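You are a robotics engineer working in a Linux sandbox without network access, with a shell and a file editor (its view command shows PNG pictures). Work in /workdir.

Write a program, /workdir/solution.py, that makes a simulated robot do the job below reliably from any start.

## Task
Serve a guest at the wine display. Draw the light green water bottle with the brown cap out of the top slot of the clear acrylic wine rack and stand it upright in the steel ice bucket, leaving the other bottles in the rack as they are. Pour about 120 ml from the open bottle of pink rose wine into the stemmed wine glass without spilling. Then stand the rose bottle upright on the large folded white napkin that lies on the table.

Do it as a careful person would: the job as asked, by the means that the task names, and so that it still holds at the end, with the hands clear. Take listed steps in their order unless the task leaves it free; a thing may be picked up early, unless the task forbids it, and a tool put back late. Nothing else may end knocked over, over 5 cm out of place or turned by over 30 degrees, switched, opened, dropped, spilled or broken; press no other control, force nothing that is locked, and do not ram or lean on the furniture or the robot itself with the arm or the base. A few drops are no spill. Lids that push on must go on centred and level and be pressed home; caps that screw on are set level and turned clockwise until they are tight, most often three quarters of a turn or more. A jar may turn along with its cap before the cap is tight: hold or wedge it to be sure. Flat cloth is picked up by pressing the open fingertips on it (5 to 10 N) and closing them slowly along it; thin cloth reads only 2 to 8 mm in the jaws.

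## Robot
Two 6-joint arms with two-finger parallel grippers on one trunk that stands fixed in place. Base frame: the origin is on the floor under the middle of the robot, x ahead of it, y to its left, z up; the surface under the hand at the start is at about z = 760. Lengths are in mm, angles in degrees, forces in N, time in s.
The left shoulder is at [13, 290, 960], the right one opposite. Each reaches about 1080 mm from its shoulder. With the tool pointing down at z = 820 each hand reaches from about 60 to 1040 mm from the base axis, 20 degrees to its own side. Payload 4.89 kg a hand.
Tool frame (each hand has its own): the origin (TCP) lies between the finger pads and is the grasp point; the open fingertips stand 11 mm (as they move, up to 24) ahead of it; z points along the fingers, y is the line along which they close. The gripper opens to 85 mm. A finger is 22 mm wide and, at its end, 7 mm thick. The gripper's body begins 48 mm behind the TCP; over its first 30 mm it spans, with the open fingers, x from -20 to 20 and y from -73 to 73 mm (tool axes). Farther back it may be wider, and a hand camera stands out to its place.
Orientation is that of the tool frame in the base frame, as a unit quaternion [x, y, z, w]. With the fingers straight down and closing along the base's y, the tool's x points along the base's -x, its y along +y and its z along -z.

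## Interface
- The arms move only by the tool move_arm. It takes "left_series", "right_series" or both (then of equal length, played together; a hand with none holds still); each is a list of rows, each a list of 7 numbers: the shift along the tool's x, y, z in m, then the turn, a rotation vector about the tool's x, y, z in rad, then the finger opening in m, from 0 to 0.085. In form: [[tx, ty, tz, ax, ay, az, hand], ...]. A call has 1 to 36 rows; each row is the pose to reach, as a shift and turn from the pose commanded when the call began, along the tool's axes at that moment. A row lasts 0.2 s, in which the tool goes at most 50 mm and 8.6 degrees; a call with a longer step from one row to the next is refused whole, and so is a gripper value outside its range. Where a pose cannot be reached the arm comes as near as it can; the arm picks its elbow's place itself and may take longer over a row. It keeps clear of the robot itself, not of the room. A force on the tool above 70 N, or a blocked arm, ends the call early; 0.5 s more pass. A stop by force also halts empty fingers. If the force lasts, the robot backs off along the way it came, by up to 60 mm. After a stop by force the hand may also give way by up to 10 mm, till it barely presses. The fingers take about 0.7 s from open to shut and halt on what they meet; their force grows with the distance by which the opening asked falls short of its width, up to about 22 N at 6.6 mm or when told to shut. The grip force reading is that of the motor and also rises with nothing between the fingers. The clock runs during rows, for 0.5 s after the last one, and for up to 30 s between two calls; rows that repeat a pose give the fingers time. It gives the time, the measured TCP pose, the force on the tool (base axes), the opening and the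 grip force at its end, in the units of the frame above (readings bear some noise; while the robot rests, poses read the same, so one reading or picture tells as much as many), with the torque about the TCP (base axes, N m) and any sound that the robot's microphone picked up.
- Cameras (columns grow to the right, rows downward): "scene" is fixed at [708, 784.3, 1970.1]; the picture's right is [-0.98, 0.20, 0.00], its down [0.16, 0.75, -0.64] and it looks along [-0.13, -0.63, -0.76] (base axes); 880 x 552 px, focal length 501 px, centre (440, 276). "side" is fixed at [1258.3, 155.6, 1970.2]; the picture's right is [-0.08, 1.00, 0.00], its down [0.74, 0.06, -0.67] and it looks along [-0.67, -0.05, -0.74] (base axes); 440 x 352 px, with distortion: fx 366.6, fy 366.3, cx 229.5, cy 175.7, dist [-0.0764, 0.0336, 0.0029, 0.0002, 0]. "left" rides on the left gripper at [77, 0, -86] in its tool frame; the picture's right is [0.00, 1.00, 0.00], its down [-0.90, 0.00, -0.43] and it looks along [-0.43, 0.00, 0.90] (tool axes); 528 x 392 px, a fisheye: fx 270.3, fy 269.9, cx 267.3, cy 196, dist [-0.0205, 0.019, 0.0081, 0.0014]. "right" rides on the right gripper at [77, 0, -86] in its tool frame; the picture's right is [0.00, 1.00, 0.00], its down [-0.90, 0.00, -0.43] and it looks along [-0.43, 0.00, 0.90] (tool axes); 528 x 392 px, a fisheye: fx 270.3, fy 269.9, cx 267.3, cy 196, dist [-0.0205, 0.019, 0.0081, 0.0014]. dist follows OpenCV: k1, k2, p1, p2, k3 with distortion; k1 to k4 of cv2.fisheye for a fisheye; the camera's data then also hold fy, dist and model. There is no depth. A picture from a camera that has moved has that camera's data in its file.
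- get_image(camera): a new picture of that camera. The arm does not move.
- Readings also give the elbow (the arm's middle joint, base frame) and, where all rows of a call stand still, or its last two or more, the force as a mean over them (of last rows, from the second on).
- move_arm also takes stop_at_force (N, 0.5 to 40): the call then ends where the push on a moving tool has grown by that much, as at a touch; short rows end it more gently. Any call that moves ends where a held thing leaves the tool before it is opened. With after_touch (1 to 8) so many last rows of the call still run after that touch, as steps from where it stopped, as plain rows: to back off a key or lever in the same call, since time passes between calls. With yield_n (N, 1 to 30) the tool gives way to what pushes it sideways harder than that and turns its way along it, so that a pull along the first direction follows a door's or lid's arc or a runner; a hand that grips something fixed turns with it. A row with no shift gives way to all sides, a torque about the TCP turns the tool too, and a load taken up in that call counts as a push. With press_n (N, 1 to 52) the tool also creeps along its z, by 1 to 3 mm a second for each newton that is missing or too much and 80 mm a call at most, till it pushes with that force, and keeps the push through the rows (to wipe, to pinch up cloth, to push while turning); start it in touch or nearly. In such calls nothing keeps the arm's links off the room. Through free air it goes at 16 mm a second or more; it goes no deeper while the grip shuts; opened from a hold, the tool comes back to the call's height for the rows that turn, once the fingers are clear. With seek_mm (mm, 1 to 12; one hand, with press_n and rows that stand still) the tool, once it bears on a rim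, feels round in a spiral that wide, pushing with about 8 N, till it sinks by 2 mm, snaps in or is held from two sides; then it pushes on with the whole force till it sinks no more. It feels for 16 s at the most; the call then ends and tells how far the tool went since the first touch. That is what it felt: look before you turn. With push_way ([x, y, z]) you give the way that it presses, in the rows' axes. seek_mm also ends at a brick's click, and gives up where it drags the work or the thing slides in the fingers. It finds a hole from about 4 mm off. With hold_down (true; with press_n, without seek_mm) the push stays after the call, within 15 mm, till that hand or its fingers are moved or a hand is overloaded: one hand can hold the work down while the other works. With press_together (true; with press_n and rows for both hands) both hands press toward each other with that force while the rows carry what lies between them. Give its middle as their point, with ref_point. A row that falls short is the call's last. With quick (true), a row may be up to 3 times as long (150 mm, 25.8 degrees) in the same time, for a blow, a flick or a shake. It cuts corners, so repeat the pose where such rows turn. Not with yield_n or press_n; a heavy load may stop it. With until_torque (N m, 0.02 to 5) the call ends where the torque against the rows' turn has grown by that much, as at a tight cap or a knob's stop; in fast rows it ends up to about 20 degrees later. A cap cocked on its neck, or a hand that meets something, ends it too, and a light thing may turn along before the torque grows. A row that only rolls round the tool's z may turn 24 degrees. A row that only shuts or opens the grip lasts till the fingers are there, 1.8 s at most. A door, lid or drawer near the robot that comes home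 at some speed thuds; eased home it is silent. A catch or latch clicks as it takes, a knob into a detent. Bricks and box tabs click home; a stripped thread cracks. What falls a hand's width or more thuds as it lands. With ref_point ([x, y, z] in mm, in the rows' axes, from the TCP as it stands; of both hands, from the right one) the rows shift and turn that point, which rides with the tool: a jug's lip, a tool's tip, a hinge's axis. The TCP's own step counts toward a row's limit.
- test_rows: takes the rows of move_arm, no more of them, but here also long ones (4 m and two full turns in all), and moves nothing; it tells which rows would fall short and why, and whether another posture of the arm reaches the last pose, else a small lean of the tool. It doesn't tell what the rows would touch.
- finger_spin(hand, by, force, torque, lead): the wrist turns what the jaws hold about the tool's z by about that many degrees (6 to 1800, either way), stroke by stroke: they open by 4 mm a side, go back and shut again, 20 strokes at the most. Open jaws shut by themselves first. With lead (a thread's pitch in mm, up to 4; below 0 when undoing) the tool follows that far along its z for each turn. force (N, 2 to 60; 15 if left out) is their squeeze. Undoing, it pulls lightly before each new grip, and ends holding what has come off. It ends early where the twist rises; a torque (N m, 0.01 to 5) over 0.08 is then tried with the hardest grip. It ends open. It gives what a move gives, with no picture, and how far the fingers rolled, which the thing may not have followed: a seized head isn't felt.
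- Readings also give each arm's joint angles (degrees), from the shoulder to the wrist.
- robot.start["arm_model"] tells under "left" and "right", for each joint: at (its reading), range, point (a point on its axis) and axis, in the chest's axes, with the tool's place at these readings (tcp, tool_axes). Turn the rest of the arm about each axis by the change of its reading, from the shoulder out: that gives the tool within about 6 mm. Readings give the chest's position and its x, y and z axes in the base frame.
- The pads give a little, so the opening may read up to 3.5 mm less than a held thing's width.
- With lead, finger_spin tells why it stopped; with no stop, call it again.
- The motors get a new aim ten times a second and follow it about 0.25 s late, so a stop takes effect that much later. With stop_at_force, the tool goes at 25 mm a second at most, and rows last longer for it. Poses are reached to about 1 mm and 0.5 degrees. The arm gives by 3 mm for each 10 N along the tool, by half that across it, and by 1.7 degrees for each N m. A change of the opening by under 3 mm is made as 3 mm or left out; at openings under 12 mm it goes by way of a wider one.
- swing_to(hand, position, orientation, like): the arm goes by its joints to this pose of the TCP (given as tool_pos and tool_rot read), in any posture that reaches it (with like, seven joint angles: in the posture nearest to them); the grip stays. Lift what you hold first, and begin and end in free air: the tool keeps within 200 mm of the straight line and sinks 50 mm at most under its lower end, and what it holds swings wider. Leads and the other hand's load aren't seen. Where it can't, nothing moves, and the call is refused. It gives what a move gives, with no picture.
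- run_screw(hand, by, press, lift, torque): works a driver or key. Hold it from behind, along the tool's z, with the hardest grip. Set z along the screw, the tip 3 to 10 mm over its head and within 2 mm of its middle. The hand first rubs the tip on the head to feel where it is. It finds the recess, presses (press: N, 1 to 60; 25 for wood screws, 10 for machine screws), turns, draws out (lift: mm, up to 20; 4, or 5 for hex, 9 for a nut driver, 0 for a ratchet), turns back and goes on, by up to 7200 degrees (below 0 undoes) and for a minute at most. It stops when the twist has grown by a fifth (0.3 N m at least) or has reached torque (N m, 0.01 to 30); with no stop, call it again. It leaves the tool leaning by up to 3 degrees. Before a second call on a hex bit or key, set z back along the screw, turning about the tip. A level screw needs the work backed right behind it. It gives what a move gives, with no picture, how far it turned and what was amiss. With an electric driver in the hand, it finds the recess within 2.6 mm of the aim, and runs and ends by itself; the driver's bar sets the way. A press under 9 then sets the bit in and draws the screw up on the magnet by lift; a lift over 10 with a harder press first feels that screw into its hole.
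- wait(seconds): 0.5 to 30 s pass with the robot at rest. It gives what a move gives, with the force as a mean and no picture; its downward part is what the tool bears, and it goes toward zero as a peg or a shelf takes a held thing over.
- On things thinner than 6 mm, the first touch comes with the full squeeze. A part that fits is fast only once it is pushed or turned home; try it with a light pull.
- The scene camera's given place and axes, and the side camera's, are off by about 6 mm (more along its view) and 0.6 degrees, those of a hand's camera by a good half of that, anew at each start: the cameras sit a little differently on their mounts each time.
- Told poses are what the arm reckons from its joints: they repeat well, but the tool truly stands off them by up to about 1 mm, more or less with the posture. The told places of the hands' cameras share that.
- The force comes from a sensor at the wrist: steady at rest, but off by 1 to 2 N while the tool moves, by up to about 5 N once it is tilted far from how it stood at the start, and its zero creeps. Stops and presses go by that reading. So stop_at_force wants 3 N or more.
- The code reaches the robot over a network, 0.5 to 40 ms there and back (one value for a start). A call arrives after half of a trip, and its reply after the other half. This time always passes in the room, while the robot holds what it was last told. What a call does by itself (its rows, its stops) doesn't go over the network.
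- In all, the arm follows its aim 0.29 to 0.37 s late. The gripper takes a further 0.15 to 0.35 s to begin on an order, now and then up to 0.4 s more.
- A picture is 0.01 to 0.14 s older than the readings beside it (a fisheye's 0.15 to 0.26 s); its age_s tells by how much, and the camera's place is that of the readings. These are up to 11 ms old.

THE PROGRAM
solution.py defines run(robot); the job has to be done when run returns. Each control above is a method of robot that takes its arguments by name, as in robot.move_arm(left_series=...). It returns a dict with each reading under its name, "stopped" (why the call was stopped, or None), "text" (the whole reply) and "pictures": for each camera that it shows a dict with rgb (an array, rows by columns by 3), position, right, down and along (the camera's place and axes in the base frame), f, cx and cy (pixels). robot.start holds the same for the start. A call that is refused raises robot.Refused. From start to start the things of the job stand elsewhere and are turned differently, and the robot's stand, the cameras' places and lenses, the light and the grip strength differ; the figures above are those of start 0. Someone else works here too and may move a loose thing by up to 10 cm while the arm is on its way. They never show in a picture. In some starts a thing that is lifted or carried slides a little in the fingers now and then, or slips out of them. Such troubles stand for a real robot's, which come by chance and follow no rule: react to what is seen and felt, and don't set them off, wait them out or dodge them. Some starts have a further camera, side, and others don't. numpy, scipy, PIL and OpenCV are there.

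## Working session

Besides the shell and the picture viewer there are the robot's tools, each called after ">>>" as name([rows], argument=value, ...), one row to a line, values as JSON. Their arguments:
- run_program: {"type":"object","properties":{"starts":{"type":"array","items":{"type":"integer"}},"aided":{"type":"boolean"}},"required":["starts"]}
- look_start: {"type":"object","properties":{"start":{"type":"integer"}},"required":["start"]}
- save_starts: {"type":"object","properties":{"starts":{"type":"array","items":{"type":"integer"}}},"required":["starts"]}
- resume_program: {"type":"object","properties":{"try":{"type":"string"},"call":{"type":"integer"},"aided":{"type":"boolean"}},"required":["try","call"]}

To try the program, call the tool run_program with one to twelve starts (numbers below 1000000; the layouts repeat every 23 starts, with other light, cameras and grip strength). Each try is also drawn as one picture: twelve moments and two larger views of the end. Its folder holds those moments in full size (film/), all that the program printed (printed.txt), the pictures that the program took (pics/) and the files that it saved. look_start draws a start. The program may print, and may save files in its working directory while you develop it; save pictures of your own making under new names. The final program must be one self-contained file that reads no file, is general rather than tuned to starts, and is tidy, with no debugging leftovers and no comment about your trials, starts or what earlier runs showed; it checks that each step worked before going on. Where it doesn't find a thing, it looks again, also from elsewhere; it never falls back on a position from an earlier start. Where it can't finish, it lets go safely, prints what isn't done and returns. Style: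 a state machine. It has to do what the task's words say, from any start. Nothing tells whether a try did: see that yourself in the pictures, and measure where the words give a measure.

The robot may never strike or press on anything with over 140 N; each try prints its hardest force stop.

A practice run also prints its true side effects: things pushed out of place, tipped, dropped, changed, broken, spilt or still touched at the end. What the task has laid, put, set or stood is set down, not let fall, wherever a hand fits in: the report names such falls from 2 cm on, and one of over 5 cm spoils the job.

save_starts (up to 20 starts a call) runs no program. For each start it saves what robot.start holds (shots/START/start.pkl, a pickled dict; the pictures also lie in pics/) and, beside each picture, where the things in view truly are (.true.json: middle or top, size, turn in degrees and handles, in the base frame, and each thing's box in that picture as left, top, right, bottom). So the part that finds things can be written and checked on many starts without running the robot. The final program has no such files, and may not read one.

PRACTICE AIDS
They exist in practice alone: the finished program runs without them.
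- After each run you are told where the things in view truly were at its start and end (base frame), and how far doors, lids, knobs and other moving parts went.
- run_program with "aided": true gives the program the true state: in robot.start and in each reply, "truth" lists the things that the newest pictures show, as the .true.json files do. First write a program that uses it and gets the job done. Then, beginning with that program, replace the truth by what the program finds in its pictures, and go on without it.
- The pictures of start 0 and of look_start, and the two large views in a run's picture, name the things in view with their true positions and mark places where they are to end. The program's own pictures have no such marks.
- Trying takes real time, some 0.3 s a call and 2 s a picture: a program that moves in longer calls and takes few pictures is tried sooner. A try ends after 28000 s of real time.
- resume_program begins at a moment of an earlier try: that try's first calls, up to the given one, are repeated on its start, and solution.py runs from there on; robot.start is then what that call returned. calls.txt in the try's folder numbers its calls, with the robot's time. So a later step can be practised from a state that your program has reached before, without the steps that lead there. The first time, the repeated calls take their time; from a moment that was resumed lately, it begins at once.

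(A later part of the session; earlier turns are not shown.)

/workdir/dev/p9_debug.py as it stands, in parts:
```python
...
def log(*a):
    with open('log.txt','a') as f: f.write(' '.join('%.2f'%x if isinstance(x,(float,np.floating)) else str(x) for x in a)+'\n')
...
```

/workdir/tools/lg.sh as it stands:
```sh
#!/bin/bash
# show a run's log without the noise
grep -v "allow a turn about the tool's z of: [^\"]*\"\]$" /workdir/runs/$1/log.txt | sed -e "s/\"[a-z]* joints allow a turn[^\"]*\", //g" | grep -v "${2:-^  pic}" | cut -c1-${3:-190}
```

```bash
cd /workdir; cat > tools/sumry.sh <<'E'
#!/bin/bash
# one line a run: volumes and troubles
for d in /workdir/runs/$1_start*; do echo "$(basename $d) $(grep -E '^(V0|final|POURED|pink|AFTER)' $d/log.txt | sed -E 's/([0-9]{2}\.[0-9])[0-9]/\1/g' | tr -s ' ' | tr '\n' ' ') slides $(grep -c 'HELD rose' $d/log.txt) $(grep -cE 'TROUBLE' $d/log.txt) $(grep -E 'MOVED|refused|^off|out of reach' $d/log.txt | cut -c1-100 | tr '\n' ' ')"; done
E
chmod +x tools/sumry.sh; tools/sumry.sh 017; tools/lg.sh 017_start214 xxx 170 | sed -n '/STATE grip_rose/,$p' | grep -v "^creep\|text" | head -120
```

```text
017_start117 V0 501.1 [500.6 502.4 500.8 500.6] final 87.1 87.0 POURED 102.9 pink 0.12 AFTER None  slides 1 0 
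017_start141 V0 658.5 [658.3 659.9 656.6 659.2] final 83.4 83.9 POURED 123.1 pink 0.12 AFTER 122.6  slides 4 0 
017_start165 V0 686.1 [688.6 688.6 685.7 681.4] final 82.7 82.7 POURED 112.0 pink 0.13 AFTER 111.4  slides 1 0 
017_start189 V0 491.5 [497.1 497.1 486.8 485.0] final 87.3 87.7 POURED 135.5 pink 0.14 AFTER 117.8  slides 1 0 
017_start214 V0 588.7 [588.7 588.7 nan nan] final 85.1 84.3 POURED None pink 0.00  slides 9 8   MOVED folded napkin [361.0, -270.0, 763.0] 115 190.20 [array([ 586.,   54., 1184.]), array([ 493., 
017_start238 V0 592.9 [595.8 595.8 590.0 590.2] final 85.0 84.9 POURED 122.0 pink 0.12 AFTER 102.9  slides 3 0 
017_start262 V0 535.9 [539.4 539.4 532.5 532.2] final 86.3 86.3 POURED 125.0 pink 0.14 AFTER 109.3  slides 5 0 
017_start286 V0 535.1 [535.9 535.9 532.5 536.2] final 86.4 86.3 POURED 93.9 pink 0.12 AFTER 96.1  slides 1 0 
017_start312 V0 541.0 [546.4 539.4 545.3 532.7] final 86.2 86.1 POURED 135.1 pink 0.12 AFTER 103.8  slides 6 0 
017_start336 V0 602.8 [602.8 602.8 599.9 605.5] final 84.8 84.8 POURED 120.1 pink 0.13 AFTER 116.2  slides 2 0 
017_start360 V0 509.7 [511.2 511.2 509.3 507.1 ] final 86.9 87.1 POURED 129.0 pink 0.12 AFTER None  slides 4 0 
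017_start384 V0 604.4 [606.4 606.4 603.9 600.9] final 84.8 84.7 POURED 127.3 pink 0.13 AFTER 112.6  slides 1 0 
STATE grip_rose 122.20
  pic 75 right
foot 0.93 [  0.1    0.6  174.47]
  pic 78 right
level 0.89 174.50 588.78
level 0.72 174.50 588.78
  HELD rose wine bottle right [23.1   0.44  2.45] tilt 0 79 139.70
take right 75.10 29.90
STATE lift_rose 139.70
  pic 81 right
held 0.51 125.50
  HELD rose wine bottle right [-117.3    -3.21   10.1 ] tilt 2 82 142.90
  stopped 82 stopped in row 5 (right hand): the held thing left the tool; the commanded pose is now the measured one
TROUBLE lift_rose the right arm was stopped: stopped in row 5 (right hand): the held thing left the tool; the commanded pose is now the measured one 142.90
STATE recover 142.90
  HELD rose wine bottle right [-117.     -0.52    9.65] tilt 1 84 145.80
STATE carry_to_glass 145.80
pour plan 45.00 150 1
  HELD rose wine bottle right [-119.63    0.96   11.96] tilt 1 86 148.30
watch 144
  pic 89 left
near glass 0.60 [578.5  -33.75]
  pic 90 right
held 0.06 135.00
STATE pour 152.40
  HELD rose wine bottle right [-123.51   20.83   11.53] tilt 40 92 157.40
  pic 94 right
held 0.09 125.50
tilt 4.39 49.18 604.93
  pic 95 left
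near glass 0.62 [576.25 -32.25]
  pic 98 right
held 0.10 118.00
tilt 4.63 65.93 593.17
V0 588.78 [588.78 588.78    nan    nan]
  HELD rose wine bottle right [-119.4    51.12   11.1 ] tilt 57 99 164.50
  pic 100 right
held 0.18 121.50
  HELD rose wine bottle right [-112.32   80.68    9.89] tilt 46 106 174.90
final 85.18 84.31
  pic 114 left
  HELD rose wine bottle right [-145.43   20.15   10.36] tilt 60 115 190.20
  MOVED folded napkin [361.0, -270.0, 763.0] 115 190.20 [array([ 586.,   54., 1184.]), array([ 493., -182.,  942.])]
  pic 117 right
held 0.20 123.00
tilt 6.59 68.12 570.51
POURED None
  HELD rose wine bottle right [-147.78    7.26    9.99] tilt 46 118 193.90
  pic 119 left
pink 0.00
TROUBLE pour the wine is not to be seen in the glass 193.90
STATE recover 193.90
  truth rose wine bottle [477.0, -194.0, 909.0] 121 197.80 [array([ 587.,   54., 1225.]), array([ 495., -179., 1098.])]
  stopped 121 stopped in row 7 (right hand): the held thing left the tool; the commanded pose is now the measured one
TROUBLE recover the bottle was stopped while tilting: stopped in row 7 (right hand): the held thing left the tool; the commanded pose is now the measured one 197.80
STATE recover 197.80
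STATE survey 202.00
  pic 128 left
shift left [-3.73  2.6   7.13]
  pic 129 right
shift right [ 1.13  2.27 -3.13]
anywhere bucket 0.93 0.32 [355. 280.]
anywhere glass 0.49 0.05 [575.5 -33. ]
anywhere rose 0.72 0.14 [ 478.5 -196. ]
anywhere tumbler 0.08 0.05 [716.  188.5]
anywhere napkin 0.91 0.47 [ 360. -271.]
STATE reach_rose 206.70
choose (45.0, 'right', 155)
  pic 134 right
near rose 0.16 [ 470.25 -201.25]
TROUBLE reach_rose the rose bottle is not where it was 217.30
STATE recover 217.30
STATE survey 219.60
  pic 140 left
shift left [-3.87  2.6   7.27]
  pic 141 right
shift right [ 1.13  2.4  -3.13]
anywhere bucket 0.93 0.33 [357.5 280. ]
anywhere glass 0.54 0.06 [575.5 -33. ]
anywhere rose 0.76 0.13 [ 478.5 -196. ]
anywhere tumbler 0.05 0.05 [144.5 422.5]
anywhere napkin 0.92 0.45 [ 360. -271.]
STATE reach_rose 223.80
choose (45.0, 'right', 155)
  pic 146 right
near rose 0.16 [ 471.75 -201.25]
TROUBLE reach_rose the rose bottle is not where it was 235.20
STATE recover 235.20
STATE survey 237.50
  pic 152 left
shift left [-3.73  2.47  7.33]
  pic 153 right
shift right [ 1.    2.6  -3.13]
anywhere bucket 0.93 0.32 [355.  277.5]
anywhere glass 0.47 0.06 [575.5 -33. ]
anywhere rose 0.75 0.12 [ 478.5 -196. ]
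anywhere tumbler 0.05 0.04 [144.5 179.5]
anywhere napkin 0.92 0.46 [ 360. -271.]
STATE reach_rose 241.80
choose (45.0, 'right', 155)
  pic 158 right
near rose 0.11 [ 486.75 -174.25]
TROUBLE reach_rose the rose bottle is not where it was 252.30
STATE recover 252.30
STATE survey 254.60
  pic 164 left
shift left [-3.87  2.4   7.13]
  pic 165 right
shift right [ 1.4   2.13 -3.27]
anywhere bucket 0.97 0.32 [357.5 280. ]
anywhere glass 0.52 0.07 [575.5 -33. ]
anywhere rose 0.73 0.15 [ 478.5 -196. ]
anywhere tumbler 0.06 0.04 [144.5 421. ]
anywhere napkin 0.92 0.48 [ 360. -271.]
STATE reach_rose 258.80
choose (45.0, 'right', 155)
  pic 170 right
near rose 0.15 [ 486.   -174.25]
TROUBLE reach_rose the rose bottle is not where it was 270.20
STATE recover 270.20
```

View /workdir/runs/017_start214/film.png

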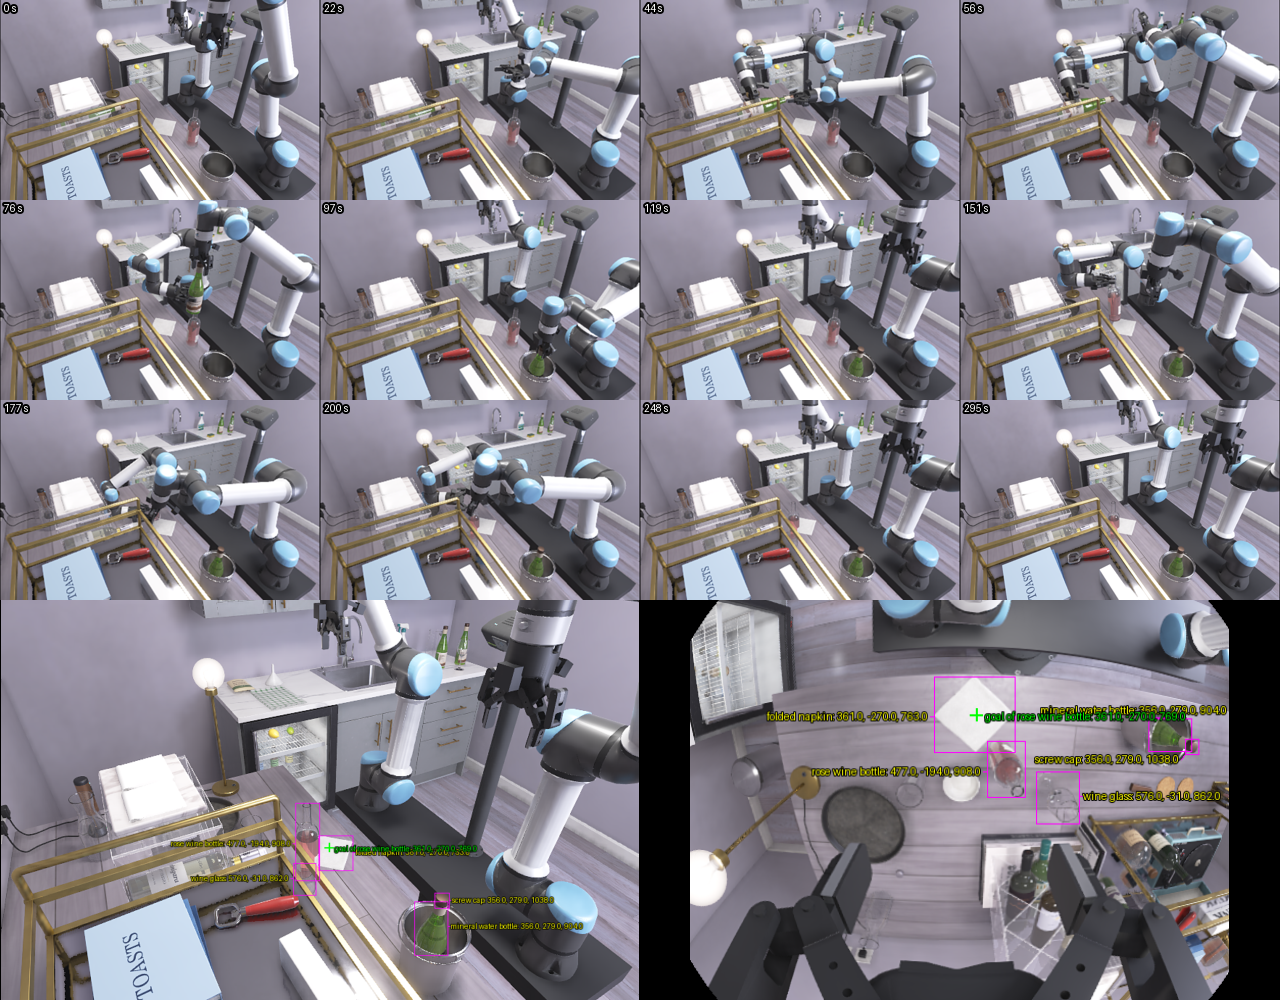

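```bash
cd /workdir; wc -l dev/p*.py solution.py; cat tools/build.sh; cat dev/p1_base.py
```

```text
   255 dev/p1_base.py
   304 dev/p2_vision.py
   124 dev/p3_plan.py
   110 dev/p4_rig.py
   562 dev/p5_job.py
    33 dev/p9_debug.py
  1388 solution.py
  2776 total
#!/bin/bash
cd /workdir; cat dev/p1_base.py dev/p2_vision.py dev/p3_plan.py dev/p4_rig.py dev/p5_job.py dev/p9_debug.py > solution.py; python3 -m py_compile solution.py && wc -l solution.py
"""Serve a guest at the wine display.

The water bottle is too heavy to be held level by its neck, so the left hand draws it only
as far as its heel still rests in the rack. The right hand takes it by the body and turns it
upright; the left hand takes it back from above and stands it in the ice bucket.
One hand then takes the rose bottle by its body, pours while its camera reads the wine's line
in the bottle, and stands the bottle on the napkin. The other hand's camera keeps an eye on
the glass and on the napkin.
Lengths are in mm, angles in degrees, forces in N and volumes in ml.
"""
import collections
import itertools
import math

import cv2
import numpy as np
from scipy import ndimage, optimize
from scipy.spatial.transform import Rotation

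HANDS = ("left", "right")
AHEAD, LEFT, UP = np.eye(3)
TABLE = 760.0
PORTION = 120.0

# Sizes of the things of the job; heights count from each thing's foot.
WATER_LENGTH, WATER_RADIUS, CAP_LENGTH, CAP_RADIUS = 283.0, 39.0, 21.0, 15.2
RACK_SLOT = TABLE + 442.0   # the height of a bottle's axis in the top slot
BUCKET_HEIGHT, BUCKET_MOUTH, BUCKET_RADIUS, BUCKET_FLOOR = 190.0, 72.0, 86.0, 4.0
ROSE_HEIGHT, ROSE_RADIUS, ROSE_BORE, ROSE_NECK, ROSE_MOUTH = 296.0, 38.0, 33.5, 14.0, 10.5
ROSE_SHOULDER = 184.7                       # the middle of its ball-shaped shoulder
WINE_RADIUS, WINE_OUTLINE = 35.3, 37.4      # as the wine looks through the wall, from in front and at the sides
GLASS_HEIGHT, GLASS_RIM, GLASS_RADIUS = 205.0, 31.3, 41.0
TUMBLER_HEIGHT, TUMBLER_RIM = 92.0, 39.0
NAPKIN_SIDE, NAPKIN_HEIGHT = 162.0, 7.0

CAP_GRIP, NECK_GRIP, BODY_GRIP = 14.0, 35.0, 180.0     # where the water bottle is held, from the cap's top
DRAWN = 155.0               # drawn this far, its heel still rests in the rack
ROSE_GRIP = 125.0           # the rose bottle is held this far above its foot
CARRY_HEIGHT = 1225.0       # the held rose bottle clears everything on the table


class Trouble(Exception):
    """A step did not work."""


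# ---------------------------------------------------------------- geometry

def unit(v):
    v = np.asarray(v, float)
    return v / np.linalg.norm(v)


def heading(angle):
    return np.array([math.cos(math.radians(angle)), math.sin(math.radians(angle)), 0.0])


def turn(axis, angle):
    return Rotation.from_rotvec(unit(axis) * math.radians(angle)).as_matrix()


def frame(z, x):
    """Tool axes with the fingers along z and the camera toward x."""
    z = unit(z)
    x = unit(x - z * np.dot(x, z))
    return np.column_stack([x, np.cross(z, x), z])


def at(xy, z):
    return np.array([xy[0], xy[1], z], float)


def grid(*axes):
    return np.stack(np.meshgrid(*axes, indexing="ij"), -1)


def apart(a, b):
    return math.hypot(a[0] - b[0], a[1] - b[1])


def slant(pose):
    """The tilt of a bottle that lies along the tool's x."""
    return math.degrees(math.acos(min(1.0, pose[1][2, 0])))


def between(start, end, count):
    """Poses at even steps after start, up to and including end."""
    spin = Rotation.from_matrix(end[1] @ start[1].T).as_rotvec()
    return [(start[0] + (end[0] - start[0]) * t, Rotation.from_rotvec(spin * t).as_matrix() @ start[1])
            for t in np.arange(1, count + 1) / count]


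DOWN = frame(-UP, -AHEAD)           # fingers down, camera toward the robot
FACING = frame(AHEAD + UP / 6, UP)  # fingers toward the rack and a little up, camera on top
SLANTED = turn(AHEAD, 55) @ DOWN    # fingers from the upper right across a bottle in the rack


# ---------------------------------------------------------------- the arms
# The left arm is the mirror image of the right one. Joint vectors leave out the fixed third joint.

ARM_BASE = np.array([60.0, -420.0, 960.0])
UPPER_ARM, FOREARM, SIDEWAYS, WRIST, TOOL = 425.0, 392.0, 134.0, 100.0, 242.0
JOINT_LOW = np.array([-170.0, -95.0, 2.0, -66.0, -170.0, -175.0])
JOINT_HIGH = np.array([170.0, 112.0, 164.0, 273.0, 170.0, 175.0])
MIRROR = {"right": np.ones(3), "left": np.array([1.0, -1.0, 1.0])}
CAMERA_PLACE = np.array([77.0, 0.0, -86.0])

# Balls (x, y, z, radius in the tool frame) that cover the gripper and what it may hold.
GRIPPER_BALLS = np.array([[0, 0, -150, 45], [0, 0, -110, 44], [0, 0, -78, 36], [-35, 0, -105, 30],
                          [77, 0, -86, 25], [55, 0, -120, 20], [0, 53, -50, 23], [0, -53, -50, 23],
                          [0, 47, -3, 16], [0, -47, -3, 16]], float)
NO_BALLS = np.zeros((0, 4))
WATER_SHAPE = [(12, 18), (40, 18), (75, 22), (120, 35), (165, 41), (210, 42), (250, 46)]
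ROSE_SHAPE = [(30, 44), (65, 41), (100, 41), (135, 41), (170, 40), (195, 36), (235, 15), (260, 15), (286, 15)]

# The ways of holding a bottle: its name, its width in the jaws, how far its foot is and the balls that cover it.
Hold = collections.namedtuple("Hold", "name width foot balls")
BY_CAP = Hold("water", 32.0, WATER_LENGTH - CAP_GRIP, np.array([[*FACING[0] * (s - CAP_GRIP), r] for s, r in WATER_SHAPE]))
BY_BODY = Hold("water", 77.0, WATER_LENGTH - BODY_GRIP, np.array([[BODY_GRIP - s, 0, 0, r] for s, r in WATER_SHAPE]))
BY_NECK = Hold("water", 32.0, WATER_LENGTH - NECK_GRIP, np.array([[0, 0, s - NECK_GRIP, r] for s, r in WATER_SHAPE]))
ROSE_HOLD = Hold("rose", 76.0, ROSE_GRIP, np.array([[s - ROSE_GRIP, 0, 0, r] for s, r in ROSE_SHAPE]))


def rose_balls(foot):
    return ROSE_HOLD.balls - (foot - ROSE_GRIP, 0, 0, 0)


def skeleton(joints):
    """Axes and joint places of the right arm for rows of joint angles."""
    pan, lift, elbow, pitch, yaw, roll = np.radians(np.atleast_2d(joints)).T[..., None]
    out = np.cos(pan) * AHEAD + np.sin(pan) * LEFT
    side = np.cos(pan) * LEFT - np.sin(pan) * AHEAD
    bend = ARM_BASE + UPPER_ARM * (np.sin(lift) * out + np.cos(lift) * UP)
    wrist = bend + FOREARM * (np.sin(lift + elbow) * out + np.cos(lift + elbow) * UP)
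    slope = lift + elbow - pitch
    link = np.cos(slope) * out - np.sin(slope) * UP
    z = np.cos(yaw) * side - np.sin(yaw) * (np.sin(slope) * out + np.cos(slope) * UP)
    x = -np.cos(roll) * link - np.sin(roll) * np.cross(z, link)
    tcp = wrist + SIDEWAYS * side + WRIST * link + TOOL * z
    return side, bend, wrist, link, tcp, np.stack([x, np.cross(z, x), z], -1)


def forward(hand, joints):
    *_, tcp, axes = skeleton(joints)
    flip = MIRROR[hand]
    return tcp[0] * flip, axes[0] * np.outer(flip, flip)


def inverse(hand, pose):
    """The postures, at most two, that reach a pose well within the joints' ranges."""
    flip = MIRROR[hand]
    axes = pose[1] * np.outer(flip, flip)
    z = axes[:, 2]
    hub = pose[0] * flip - TOOL * z - ARM_BASE
    span = math.hypot(hub[0], hub[1])
    if span < SIDEWAYS + 20:
        return []
    pan = math.atan2(hub[1], hub[0]) - math.asin(SIDEWAYS / span)
    out = np.array([math.cos(pan), math.sin(pan), 0.0])
    found = []
    for sign in (1, -1):
        yaw = sign * math.acos(min(1.0, max(-1.0, z[1] * out[0] - z[0] * out[1])))
        slope = math.atan2(-sign * (z @ out), -sign * z[2])
        link = math.cos(slope) * out - math.sin(slope) * UP
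        far, high = (hub - WRIST * link) @ out, hub[2] - WRIST * link[2]
        cosine = (far ** 2 + high ** 2 - UPPER_ARM ** 2 - FOREARM ** 2) / (2 * UPPER_ARM * FOREARM)
        if abs(cosine) > 0.97:
            continue
        elbow = math.acos(cosine)
        lift = math.atan2(far, high) - math.atan2(FOREARM * math.sin(elbow), UPPER_ARM + FOREARM * cosine)
        roll = math.atan2(axes[:, 1] @ link, -(axes[:, 0] @ link))
        joints = np.degrees([pan, lift, elbow, lift + elbow - slope, yaw, roll])
        joints[3] = (joints[3] + 76.5) % 360 - 76.5
        if np.all(joints > JOINT_LOW + 3) and np.all(joints < JOINT_HIGH - 3):
            found.append(joints)
    return found


def wrist_slope(joints):
    """0 where the wrist's link points outward (tool down), 90 where it hangs down (tool level)."""
    return joints[1] + joints[2] - joints[3]


def posture(hand, pose, slope):
    """The posture for a pose whose wrist slope is near the given one, or None."""
    near = [q for q in inverse(hand, pose) if abs(wrist_slope(q) - slope) < 89]
    return near[0] if near else None


def postures(hand, poses, slope):
    """The postures along a path, or None if a pose is out of reach."""
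    path = [posture(hand, pose, slope) for pose in poses]
    return None if any(joints is None for joints in path) else np.array(path)


SHOULDER_BALLS, FOREARM_BALLS = 7, 7


def arm_balls(hand, joints, load=NO_BALLS):
    """Centres (postures, balls, 3) and radii of balls that cover an arm and its load."""
    side, bend, wrist, link, tcp, axes = skeleton(joints)
    hub = wrist + SIDEWAYS * side
    parts = [(ARM_BASE + 0 * side, 68)]
    parts += [(ARM_BASE + (bend - ARM_BASE) * t + 138 * side, 80 if t == 0 else 62)
              for t in np.linspace(0, 1, SHOULDER_BALLS - 1)]
    parts += [(bend + (wrist - bend) * t + 7 * side, 62 if t == 0 else 46) for t in np.linspace(0, 1, FOREARM_BALLS)]
    parts += [(wrist + 70 * side, 45), (hub - 15 * link, 46), (hub + 50 * link, 44),
              (hub + WRIST * link - 15 * axes[..., 2], 46), (hub + WRIST * link + 45 * axes[..., 2], 44)]
    held = np.vstack([GRIPPER_BALLS, load * np.append(MIRROR[hand], 1)])
    centres = np.concatenate([np.stack([p for p, _ in parts], 1),
                              tcp[:, None] + np.einsum("nij,kj->nki", axes, held[:, :3])], 1)
    return centres * MIRROR[hand], np.append([r for _, r in parts], held[:, 3])


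# ---------------------------------------------------------------- free space

class Space:
    """Obstacles as upright cylinders (x, y, radius, top), boxes and balls."""

    def __init__(self):
        self.cylinders = [(-70, 0, 45, 1500), (60, 420, 78, 1000), (60, -420, 78, 1000)]
        self.boxes = [((-120, -540, 0), (185, 540, 797)), ((185, -2000, 0), (2000, 2000, TABLE + 14))]
        self.balls = np.array([[-45.0, 0.0, 1545.0, 115.0]])

    def add_balls(self, centres, radii):
        radii = np.broadcast_to(radii, centres.shape[:-1])
        self.balls = np.vstack([self.balls, np.column_stack([centres.reshape(-1, 3), radii.ravel()])])
        return self

    def distance(self, points):
        gaps = [(np.linalg.norm(points[..., None, :] - self.balls[:, :3], axis=-1) - self.balls[:, 3]).min(-1)]
        for x, y, radius, top in self.cylinders:
            aside, above = np.hypot(points[..., 0] - x, points[..., 1] - y) - radius, points[..., 2] - top
            gaps.append(np.hypot(np.maximum(aside, 0), np.maximum(above, 0)) + np.minimum(np.maximum(aside, above), 0))
        for low, high in self.boxes:
            beyond = np.maximum(np.subtract(low, points), points - high)
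            gaps.append(np.linalg.norm(np.maximum(beyond, 0), axis=-1) + np.minimum(beyond.max(-1), 0))
        return np.min(gaps, 0)

    def clearance(self, hand, joints, load=NO_BALLS, standing=False):
        """The least gap of an arm, in these postures, to the obstacles and to itself.

        A load that is standing is about to be lifted or set down and is left out.
        """
        centres, radii = arm_balls(hand, joints, NO_BALLS if standing else load)
        least = (self.distance(centres[:, 3:]) - radii[3:]).min()
        wrist = SHOULDER_BALLS + FOREARM_BALLS
        for near, far in ((slice(0, SHOULDER_BALLS), slice(wrist - 1, None)),
                          (slice(SHOULDER_BALLS, wrist - 2), slice(wrist + 5, None))):
            gaps = np.linalg.norm(centres[:, near, None] - centres[:, None, far], axis=-1)
            least = min(least, (gaps - radii[near, None] - radii[far]).min())
        return float(least)

    def swing_clearance(self, hand, start, end, load=NO_BALLS):
        count = 2 + int(np.abs(end - start).max() / 4)
        return self.clearance(hand, np.linspace(start, end, count), load)
```

```bash
cd /workdir; cat dev/p5_job.py
```

```text
# ---------------------------------------------------------------- the job

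SURVEY = np.array([400.0, -160.0, 1420.0])      # of the right hand; the left one mirrors it
PARKING = np.array([330.0, -310.0, 1480.0])
PARKED = posture("right", (PARKING, DOWN), 0)
HANDOVER = np.array([340.0, 30.0, 1195.0]), frame(heading(130), UP)      # of the right hand with the upright water bottle
TALLEST = TABLE + ROSE_HEIGHT + 5
HEIGHTS = {"glass": GLASS_HEIGHT, "rose": ROSE_HEIGHT, "bucket": BUCKET_HEIGHT, "napkin": NAPKIN_HEIGHT}
ZONES = [(560, -60), (400, 80), (560, 160), (380, -300), (420, 360), (600, -260), (300, -100)]
STEPS = ("the water bottle stands in the bucket", "the wine is poured", "the rose bottle stands on the napkin")
RETRIES = 4
WATCHING_TILT = 50.0        # up to this tilt the bottle's neck does not veil the glass
READING_TILT = 68.0         # the wine's line shows best at this tilt
ONSET, CLING = 3.0, 1.0     # so far past the brim the wine begins to run, and stops running


class Job:
    """The state machine. Each state is a method that returns the next one, or None at the end."""

    def __init__(self, robot):
        self.rig = Rig(robot)
        self.done = 0               # how many of the steps are done
        self.hand = "left"          # the hand at work
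        self.hold = None            # how it holds a bottle
        self.spots = {}             # where the things on the table were last seen
        self.rack = None            # where the cap was at first; the furniture is reckoned from it
        self.cap = None
        self.angle = None           # the heading of the hand with the rose bottle
        self.foot = ROSE_GRIP       # how far that bottle's foot is from the jaws
        self.readings = []          # of the volume in it before pouring
        self.full = None            # that volume
        self.rest = None            # the volume that is to stay in it
        self.tipping = None         # the planned pour

    def run(self):
        state, troubles = self.survey, collections.Counter()
        while state:
            try:
                log('STATE',state.__name__,self.rig.reading['clock'])
                state = state()
            except (Trouble, self.rig.robot.Refused) as trouble:
                print(f"{state.__name__}: {trouble}")
                log('TROUBLE',state.__name__,trouble,self.rig.reading['clock'])
                troubles[state] += 1
                state = None if state == self.give_up else self.give_up if troubles[state] > RETRIES else self.recover
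        print("Not done: " + "; ".join(STEPS[self.done:]) if self.done < len(STEPS) else "The guest is served.")

    # -------------------------------------------------------- helpers

    def space(self, hand, without=(), beside=None, low=False):
        """What a hand has to keep clear of, with the other arm as it stands or in the postures beside.

        Till the water bottle is in the bucket, it keeps above everything on the table, unless it has to go low.
        """
        space = Space()
        (x, y), slack = ((650, -80), 130) if self.rack is None else (self.rack[:2], 0)
        space.boxes += [((x + 88 - slack, y - 185 - slack, 0), (2000, y + 185 + slack, RACK_SLOT + 133)),     # the rack
                        ((x - 14, y - 95 - slack, 0), (2000, y + 95 + slack, RACK_SLOT + (20 if self.done == 0 else -55))),
                        ((x - 8, y + 195 - slack, 0), (2000, 2000, 1620)),                                    # the shelves
                        ((x - 220, -2000, 0), (x + slack, y - 740 + slack, 1380))]                            # the lamp
        if self.done == 0 and not low:
            space.boxes.append(((185, -700, 0), (2000, 700, TALLEST)))
        shapes = {"bucket": [(BUCKET_RADIUS, BUCKET_HEIGHT), (34, 240), (22, BUCKET_FLOOR + WATER_LENGTH)],
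                  "rose": [(ROSE_RADIUS, 225), (16, ROSE_HEIGHT + NAPKIN_HEIGHT)],
                  "glass": [(GLASS_RADIUS, GLASS_HEIGHT)], "tumbler": [(TUMBLER_RIM + 3, TUMBLER_HEIGHT)]}
        for name, spot in self.spots.items():
            if name not in without and not (self.hold and name == self.hold.name):
                space.cylinders += [(*spot, radius, TABLE + top) for radius, top in shapes.get(name, [])]
        postures_beside, gap = (self.rig.joints(other(hand)), 0) if beside is None else (beside, 14)
        centres, radii = arm_balls(other(hand), postures_beside, self.rig.load[other(hand)])
        return space.add_balls(centres, radii + gap)

    def go(self, hand, pose, slope):
        """Swings a hand to a pose, round the obstacles."""
        rig, goal = self.rig, posture(hand, pose, slope)
        route = None if goal is None else plan_swing(self.space(hand), hand, rig.joints(hand), goal, rig.load[hand])
        if route is None:
            raise Trouble(f"there is no free way for the {hand} arm")
        rig.swing(hand, route)

    def park(self, hand):
        self.go(hand, (PARKING * MIRROR[hand], DOWN), 0)

    def watch(self, hand, target, busy=None, without=(), taken=()):
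        """Takes a free hand to where it sees a target, clear of the postures that the other arm will be busy in.

        Returns whether there is such a place.
        """
        space, around = self.space(hand, without, busy, low=True), self.space(hand)
        options = [joints for joints in plan_watch(space, hand, target, taken) if around.clearance(hand, joints) > 25]
        log('watch',len(options))
        for joints in options[:12]:
            route = plan_swing(around, hand, self.rig.joints(hand), joints)
            if route:
                self.rig.swing(hand, route)
                return True
        return False

    def search(self, name, hand, views=()):
        """Looks for a thing from one place after another till two views agree on it."""
        views = list(views)
        zones = [self.spots[name]] * 3 + ZONES if name in self.spots else ZONES
        for zone in zones:
            if not self.watch(hand, at(zone, TABLE + HEIGHTS[name]), without=[name], taken=[view.place for view in views]):
                continue
            views.append(self.rig.look(hand))
            spot = find_anywhere(name, views, self.spots.get("bucket")) if len(views) > 1 else None
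            if spot is not None:
                self.spots[name] = spot
                return
        raise Trouble(f"the {name} is nowhere to be seen")

    def in_place(self, name, hand, slack, share=1.0):
        """Looks at a thing again and notes where it is. Returns whether it is still within slack of its last place."""
        last = self.spots[name]
        spot = find_near(name, self.rig.look(hand), last, share)
        if spot is not None:
            self.spots[name] = spot
        return spot is not None and apart(spot, last) <= slack

    def take(self, hand, hold):
        """Shuts a hand on a bottle that stands, lies or is held by the other hand, which then lets go."""
        rig = self.rig
        rig.grip(hand, SHUT)
        log('take',hand,rig.width(hand),rig.reading[hand+'_grip_force'])
        if abs(rig.width(hand) - hold.width) > 4:
            rig.grip(hand, OPEN)
            raise Trouble(f"the {hold.name} bottle is not properly between the jaws")
        if self.hold:
            self.release()
        self.hand, self.hold, rig.load[hand] = hand, hold, hold.balls

    def release(self):
        self.hold, self.rig.load[self.hand] = None, NO_BALLS
        self.rig.grip(self.hand, OPEN)

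    def holds(self):
        return self.hold is not None and self.rig.width(self.hand) > 20

    def check_hold(self):
        if not self.holds():
            raise Trouble(f"the {self.hold.name} bottle has slipped out of the jaws")

    def withdraw(self, hand, distance=STANDOFF):
        place, axes = self.rig.aim[hand]
        self.rig.move(hand, place - distance * axes[:, 2], step=15)

    # -------------------------------------------------------- looking round

    def survey(self):
        """Both hands look down on the table."""
        rig, views = self.rig, []
        for hand in HANDS:
            self.go(hand, (SURVEY * MIRROR[hand], DOWN), 0)
        for hand in HANDS:
            view = rig.look(hand)
            shift = find_camera_shift(View(view.picture, view.pose, np.zeros(3)))
            log('shift',hand,shift)
            if shift is not None:
                rig.camera_shift[hand] = shift
            views.append(View(view.picture, view.pose, rig.camera_shift[hand]))
        missing = []
        for name in LOOKS:
            spot = find_anywhere(name, views, self.spots.get("bucket"))
            if spot is not None:
                self.spots[name] = spot
            elif name == "bucket" or self.done and name != "tumbler":
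                missing.append(name)
        for name in missing:
            hand = "left" if name == "bucket" else "right"
            self.park(other(hand))
            self.search(name, hand, views)
        return self.reach_rose if self.done else self.find_water

    # -------------------------------------------------------- the water bottle

    def find_water(self):
        """The left hand finds the cap and lines up in front of it."""
        rig, self.hand = self.rig, "left"
        self.park("right")
        tip = None
        for aside in (-60, -200, 60):
            if tip is None:
                self.go("left", (np.array([470.0, aside, RACK_SLOT]), FACING), 90)
                tip = spot_cap(rig.look("left"))
        views = []
        for standoff in (110, 45):
            if tip is not None:
                rig.move("left", tip - standoff * AHEAD)
                views.append(rig.look("left"))
                tip = fit_cap(views, tip, (5, 2, 0))
        if tip is None:
            raise Trouble("the brown cap is not to be seen")
        self.cap = tip
        if self.rack is None:
            self.rack = tip
        return self.draw_water

    def draw_water(self):
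        """The left hand draws the bottle by its cap till only the heel is left in the rack."""
        rig = self.rig
        if rig.slide("left", self.cap + CAP_GRIP * AHEAD, step=10, stop_at_force=6):
            raise Trouble("the hand met something before the cap")
        self.take("left", BY_CAP)
        self.cap = at((self.rack[0] - DRAWN, self.cap[1]), RACK_SLOT)
        rig.move("left", self.cap + CAP_GRIP * AHEAD, step=10)
        return self.take_body

    def take_body(self):
        """The right hand takes the bottle where it balances, and the left hand lets go."""
        rig = self.rig
        self.check_hold()
        grip = self.cap + BODY_GRIP * AHEAD
        back = grip - 110 * SLANTED[:, 2]
        self.go("right", (back - 110 * AHEAD, SLANTED), 0)
        rig.move("right", back)
        if rig.slide("right", grip, step=10, stop_at_force=8):
            raise Trouble("the fingers met the water bottle")
        self.take("right", BY_BODY)
        self.withdraw("left", 90)
        return self.turn_water

    def turn_water(self):
        """The right hand brings the bottle out of the rack and upright."""
        rig = self.rig
        self.check_hold()
        self.park("left")
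        if rig.aim["right"][0][0] > self.rack[0] - 50:
            rig.move("right", (self.rack[0] - 60, self.cap[1], RACK_SLOT), step=8)
            rig.move("right", (self.rack[0] - 170, self.cap[1], RACK_SLOT + 40), step=20)
        rig.move("right", *HANDOVER, step=15)
        return self.hand_over

    def hand_over(self):
        """The left hand takes the upright bottle from above, and the right hand lets go."""
        rig, views = self.rig, []
        self.check_hold()
        tip = HANDOVER[0] + BODY_GRIP * UP
        self.go("left", (tip + 55 * UP, DOWN), 0)
        for above in (55, 25):
            rig.move("left", tip + above * UP)
            views.append(rig.look("left"))
            tip = fit_cap(views, tip, (3, 3, 4), -UP)
            if tip is None:
                raise Trouble("the cap is not to be seen from above")
        rig.move("left", at(tip, rig.aim["left"][0][2]))
        if rig.slide("left", tip - NECK_GRIP * UP, step=10, stop_at_force=6):
            raise Trouble("the hand met something before the neck")
        self.take("left", BY_NECK)
        self.withdraw("right", 80)
        return self.place_water

    def place_water(self):
        """Lowers the bottle into the bucket, looking at the bucket again on the way."""
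        rig, hanging = self.rig, BY_NECK.foot
        self.check_hold()
        self.park("right")
        self.go("left", (at(self.spots["bucket"], TALLEST + hanging + 45), DOWN), 0)
        for above in (0, 40):
            if above:
                rig.move("left", at(self.spots["bucket"], TABLE + BUCKET_HEIGHT + hanging + above))
            if not self.in_place("bucket", "left", 15, 0.7):
                rig.move("left", at(rig.aim["left"][0], TALLEST + hanging + 45))
                if not self.in_place("bucket", "left", 15, 0.7):
                    self.search("bucket", "right")
                    self.park("right")
                raise Trouble("the bucket is not where it was")
        self.check_hold()
        rig.move("left", at(self.spots["bucket"], rig.aim["left"][0][2]))
        if not rig.feel_down("left", TABLE + BUCKET_FLOOR + hanging):
            raise Trouble("the bottle did not come to stand on the bucket's floor")
        log('down',rig.pose('left')[0],rig.reading['left_force'])
        self.release()
        return self.check_water

    def check_water(self):
        """The cap has to show where that of an upright bottle in the bucket would be."""
        rig, tip = self.rig, at(self.spots["bucket"], TABLE + BUCKET_FLOOR + WATER_LENGTH)
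        for above in (60, 35, 100):
            rig.move("left", at(rig.aim["left"][0], tip[2] + above))
            if fit_cap([rig.look("left")], tip, (6, 6, 0), -UP) is not None:
                rig.move("left", at(rig.aim["left"][0], CARRY_HEIGHT))
                self.done = 1
                return self.survey
        raise Trouble("the water bottle is not to be seen upright in the bucket")

    # -------------------------------------------------------- the rose bottle

    def choose_hand(self):
        """The hand that can take the rose bottle and do what is left with it, and the heading of its grip."""
        options = []
        for hand in ("right", "left"):
            grip = plan_side_grip(self.space(hand, ["rose"], PARKED), hand, self.spots["rose"])
            if grip:
                plans = [grip, plan_side_grip(self.space(hand, ["rose"], PARKED), hand, self.spots["napkin"])]
                if self.done < 2:
                    plans.append(plan_pour(self.space(hand, ["rose", "glass"], PARKED), hand, self.spots["glass"]))
                options.append((min(plan[0] if plan else -100 for plan in plans), hand, grip[1]))
                log('choose',options[-1])
                if options[-1][0] > 15:
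                    break
        if not options:
            raise Trouble("neither hand can get at the rose bottle")
        return max(options)[1:]

    def reach_rose(self):
        """Brings the open hand above the place from which it will close in on the bottle."""
        rig = self.rig
        self.hand, self.angle = self.choose_hand()
        self.park(other(self.hand))
        above = side_poses(self.spots["rose"], self.angle)[0]
        self.go(self.hand, above, 90)
        rig.move(self.hand, at(above[0], TALLEST + 70))
        if not self.in_place("rose", self.hand, 12):
            raise Trouble("the rose bottle is not where it was")
        return self.grip_rose

    def grip_rose(self):
        rig, hand = self.rig, self.hand
        back = side_poses(self.spots["rose"], self.angle)[1][0]
        rig.move(hand, at(back, rig.aim[hand][0][2]))
        if rig.slide(hand, back, step=10, stop_at_force=6):
            raise Trouble("the hand met something on its way down")
        views = [rig.look(hand)]
        foot = find_rose_foot(views[0], at(self.spots["rose"], TABLE))
        if foot is None or apart(foot, self.spots["rose"]) > 7.5:
            raise Trouble("the rose bottle is not in front of the hand")
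        self.spots["rose"] = foot[:2]
        _, back, grip, _ = side_poses(foot, self.angle)
        rig.move(hand, back[0])
        if rig.slide(hand, grip[0], step=8, stop_at_force=5):
            raise Trouble("the fingers met the rose bottle")
        views.append(rig.look(hand))
        self.readings = [read_upright_wine(view, foot) for view in views]
        self.take(hand, ROSE_HOLD)
        self.foot = ROSE_GRIP
        return self.lift_rose

    def lift_rose(self):
        """Lifts the bottle a little at first; if it slides, it is set down to be taken anew."""
        rig, hand = self.rig, self.hand
        rig.move(hand, rig.aim[hand][0] + 40 * UP, step=8)
        self.follow_slide()
        if self.foot > ROSE_GRIP + 15 and rig.feel_down(hand, TABLE + self.foot):
            self.release()
            raise Trouble("the rose bottle has slid in the jaws")
        rig.move(hand, at(rig.aim[hand][0], CARRY_HEIGHT), step=25)
        return self.carry_to_glass if self.done < 2 else self.carry_to_napkin

    def follow_slide(self):
        """Notes how far the rose bottle has slid in the jaws. Returns the picture that shows it."""
        self.check_hold()
        view = self.rig.look(self.hand)
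        self.foot = find_held_foot(view, self.foot) or self.foot
        self.rig.load[self.hand] = rose_balls(self.foot)
        return view

    def carry_to_glass(self):
        """Takes the bottle to the glass; the other hand checks that the glass is still there."""
        rig, hand, watcher = self.rig, self.hand, other(self.hand)
        self.park(watcher)
        glass, shun = self.spots["glass"], []
        while True:
            plan = plan_pour(self.space(hand, ["glass"], PARKED), hand, glass, self.foot, self.angle, shun)
            if plan is None:
                raise Trouble("there is no room to pour")
            log('pour plan',plan[0],plan[1].angle,plan[1].way)
            self.tipping, self.angle = plan[1], plan[1].angle
            self.go(hand, self.tipping.pose(0, self.foot), 90)
            if self.watch(watcher, at(glass, TABLE + GLASS_HEIGHT), self.tipping.path(hand, self.foot), ["glass"]):
                break
            shun.append(self.tipping)
        if not self.in_place("glass", watcher, 15):
            self.search("glass", watcher)
            raise Trouble("the glass is not where it was")
        self.follow_slide()
        return self.pour

    def tilt(self, end, pace):
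        start = slant(self.rig.aim[self.hand])
        tilts = np.linspace(start, end, 2 + int(abs(end - start) / pace))[1:]
        stopped = self.rig.follow(self.hand, [self.tipping.pose(tilt, self.foot) for tilt in tilts])
        if stopped:
            raise Trouble(f"the bottle was stopped while tilting: {stopped}")

    def read_wine(self, tilt, enough=10):
        """Tilts the bottle and reads the volume in it, if the wine's line shows."""
        self.tilt(tilt, 3)
        self.rig.wait(1)
        return read_tilted_wine(self.follow_slide(), self.foot, enough)

    def pour(self):
        """Measures what is in the bottle, lets the portion run out and checks that it has."""
        watcher = other(self.hand)
        self.tipping.glass = self.spots["glass"]
        self.rig.move(self.hand, *self.tipping.pose(0, self.foot))
        self.readings.append(self.read_wine(WATCHING_TILT))
        if not self.in_place("glass", watcher, 10):
            raise Trouble("the glass is not under the lip")
        left = self.read_wine(READING_TILT, 10 if self.full is None else 18)
        if self.full is None:
            self.readings.append(left)
            left = self.full = agreed(self.readings)
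            log('V0',self.full,np.array(self.readings,float))
            if self.full is None:
                raise Trouble("the wine's level is not clear")
            self.rest = self.full - PORTION
        if left and left > self.rest + 30:
            self.let_run(left)
            left = self.read_wine(READING_TILT, 18)
        log('POURED',left and self.full-left)
        if left and self.full - left < PORTION - 35:
            self.rest -= PORTION - (self.full - left)
            raise Trouble("too little wine has run out")
        self.tilt(WATCHING_TILT, 3)
        if not shows_wine(self.rig.look(watcher), self.spots["glass"]):
            raise Trouble("the wine is not to be seen in the glass")
        self.tilt(0, 3.5)
        self.done = 2
        return self.carry_to_napkin

    def let_run(self, left):
        """Tilts slowly, so that the wine runs gently, till the bottle can hold no more than the rest."""
        rig, brim, goal = self.rig, brim_tilt(left), brim_tilt(self.rest) + CLING
        self.tilt(brim - 1, 2)
        self.follow_slide()
        self.tilt(brim - 1, 2)
        self.tilt(brim + 2, 0.4)
        self.tilt(max(goal - 0.3, brim + ONSET), 0.1)
        for tilt in goal + np.arange(-0.2, 0.7, 0.1):
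            self.tilt(tilt, 1)
            log('creep',tilt-goal,slant(rig.pose(self.hand))-goal)
            if slant(rig.pose(self.hand)) > goal - 0.1:
                break
        rig.wait(8)
        log('final',goal,slant(rig.pose(self.hand))); rig.look(other(self.hand))

    def carry_to_napkin(self):
        """Takes the bottle above the napkin; the other hand checks that the napkin is still there."""
        hand, watcher = self.hand, other(self.hand)
        self.check_hold()
        self.park(watcher)
        plan = plan_side_grip(self.space(hand, beside=PARKED), hand, self.spots["napkin"], self.angle)
        if plan is None:
            raise Trouble("there is no room to set the bottle down")
        log('napkin plan',plan)
        self.angle = plan[1]
        above, back, grip, lifted = side_poses(self.spots["napkin"], self.angle)
        busy = postures(hand, [lifted] + between(lifted, grip, 4) + between(back, above, 4), 90)
        self.go(hand, lifted, 90)
        if not self.watch(watcher, at(self.spots["napkin"], TABLE), busy):
            raise Trouble("there is no place from which to see the napkin")
        if not self.in_place("napkin", watcher, 15):
            if not self.in_place("napkin", watcher, 15):
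                self.search("napkin", watcher)
            raise Trouble("the napkin is not where it was")
        self.follow_slide()
        return self.place_rose

    def place_rose(self):
        rig, hand = self.rig, self.hand
        standing = TABLE + NAPKIN_HEIGHT + self.foot
        rig.move(hand, at(self.spots["napkin"], CARRY_HEIGHT))
        rig.move(hand, at(self.spots["napkin"], standing + 60), step=25)
        last = self.spots["napkin"]
        if not self.in_place("napkin", other(hand), 20) and self.spots["napkin"] is not last:
            raise Trouble("the napkin is not where it was")
        self.check_hold()
        if not rig.feel_down(hand, standing):
            raise Trouble("the bottle did not come to stand on the napkin")
        log('down',rig.pose(hand)[0],rig.reading[hand+'_force'],standing)
        self.spots["rose"] = rig.aim[hand][0][:2]
        self.release()
        return self.check_rose

    def check_rose(self):
        rig, hand = self.rig, self.hand
        place, axes = rig.aim[hand]
        rig.move(hand, place - STANDOFF * axes[:, 2], step=15)
        x=read_upright_wine(rig.look(hand), at(place, TABLE+NAPKIN_HEIGHT)); log('AFTER',x and self.full-x)
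        rig.move(hand, at(rig.aim[hand][0], TALLEST + 70))
        standing = self.in_place("rose", hand, 20)
        rig.move(hand, at(rig.aim[hand][0], CARRY_HEIGHT))
        self.in_place("napkin", other(hand), 20)
        if not standing or apart(self.spots["rose"], self.spots["napkin"]) > NAPKIN_SIDE / 2 - ROSE_RADIUS:
            raise Trouble("the rose bottle does not stand on the napkin")
        self.done = 3
        return self.finish

    def finish(self):
        for hand in (other(self.hand), self.hand):
            self.park(hand)
        return None

    # -------------------------------------------------------- when something goes wrong

    def back_off(self):
        """Takes the hands into free air, with the rose bottle upright if it is held."""
        rig = self.rig
        if self.hold and not self.holds():
            self.release()
        for hand in HANDS:
            place = rig.aim[hand][0]
            hold = self.hold if hand == self.hand else None
            if hold is ROSE_HOLD and slant(rig.aim[hand]) > 5:
                self.tilt(0, 3.5)
            elif hold is ROSE_HOLD:
                rig.move(hand, at(place, max(place[2], CARRY_HEIGHT)))
            elif hold is BY_NECK:
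                rig.move(hand, at(place, max(place[2], TALLEST + WATER_LENGTH + 10)))
            elif hold is None:
                if place[2] < (1400 if self.done == 0 else TALLEST):
                    self.withdraw(hand, 70)
                rig.move(hand, at(rig.aim[hand][0], max(rig.aim[hand][0][2], CARRY_HEIGHT)))

    def recover(self):
        self.back_off()
        if self.hold is ROSE_HOLD:
            return self.carry_to_glass if self.done < 2 else self.carry_to_napkin
        for hold, state in ((BY_CAP, self.take_body), (BY_BODY, self.turn_water), (BY_NECK, self.place_water)):
            if self.hold is hold:
                return state
        return self.survey if self.done < 3 else None

    def put_down(self):
        """Stands the held bottle on the napkin or on a free spot near the table's front."""
        rig, hand = self.rig, self.hand
        foot = self.foot if self.hold is ROSE_HOLD else self.hold.foot
        space = self.space(hand, low=True)
        front = [np.array([self.rack[0] - 350, y]) for y in range(-450, 451, 50)]
        for spot in [self.spots.get("napkin", front[0])] + sorted(front, key=lambda spot: apart(spot, rig.aim[hand][0])):
            if self.hold is BY_NECK:
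                above, slope = (at(spot, TALLEST + foot + 45), DOWN), 0
            else:
                plan = plan_side_grip(space, hand, spot)
                above, slope = plan and side_poses(spot, plan[1])[3], 90
            if above is None or posture(hand, above, slope) is None or space.distance(at(spot, TABLE + 130)) < 70:
                continue
            self.go(hand, above, slope)
            if rig.feel_down(hand, TABLE + foot):
                self.release()
                return
            rig.move(hand, above[0])
        raise Trouble("there is no safe place for the bottle")

    def give_up(self):
        """Leaves a held bottle where it is safe, and takes the hands clear."""
        self.back_off()
        if self.hold is BY_CAP:
            self.rig.move("left", self.rack + CAP_GRIP * AHEAD, step=10)
            self.release()
        elif self.hold:
            self.park(other(self.hand))
            self.put_down()
        self.back_off()
        return self.finish()


def run(robot):
    Job(robot).run()
```

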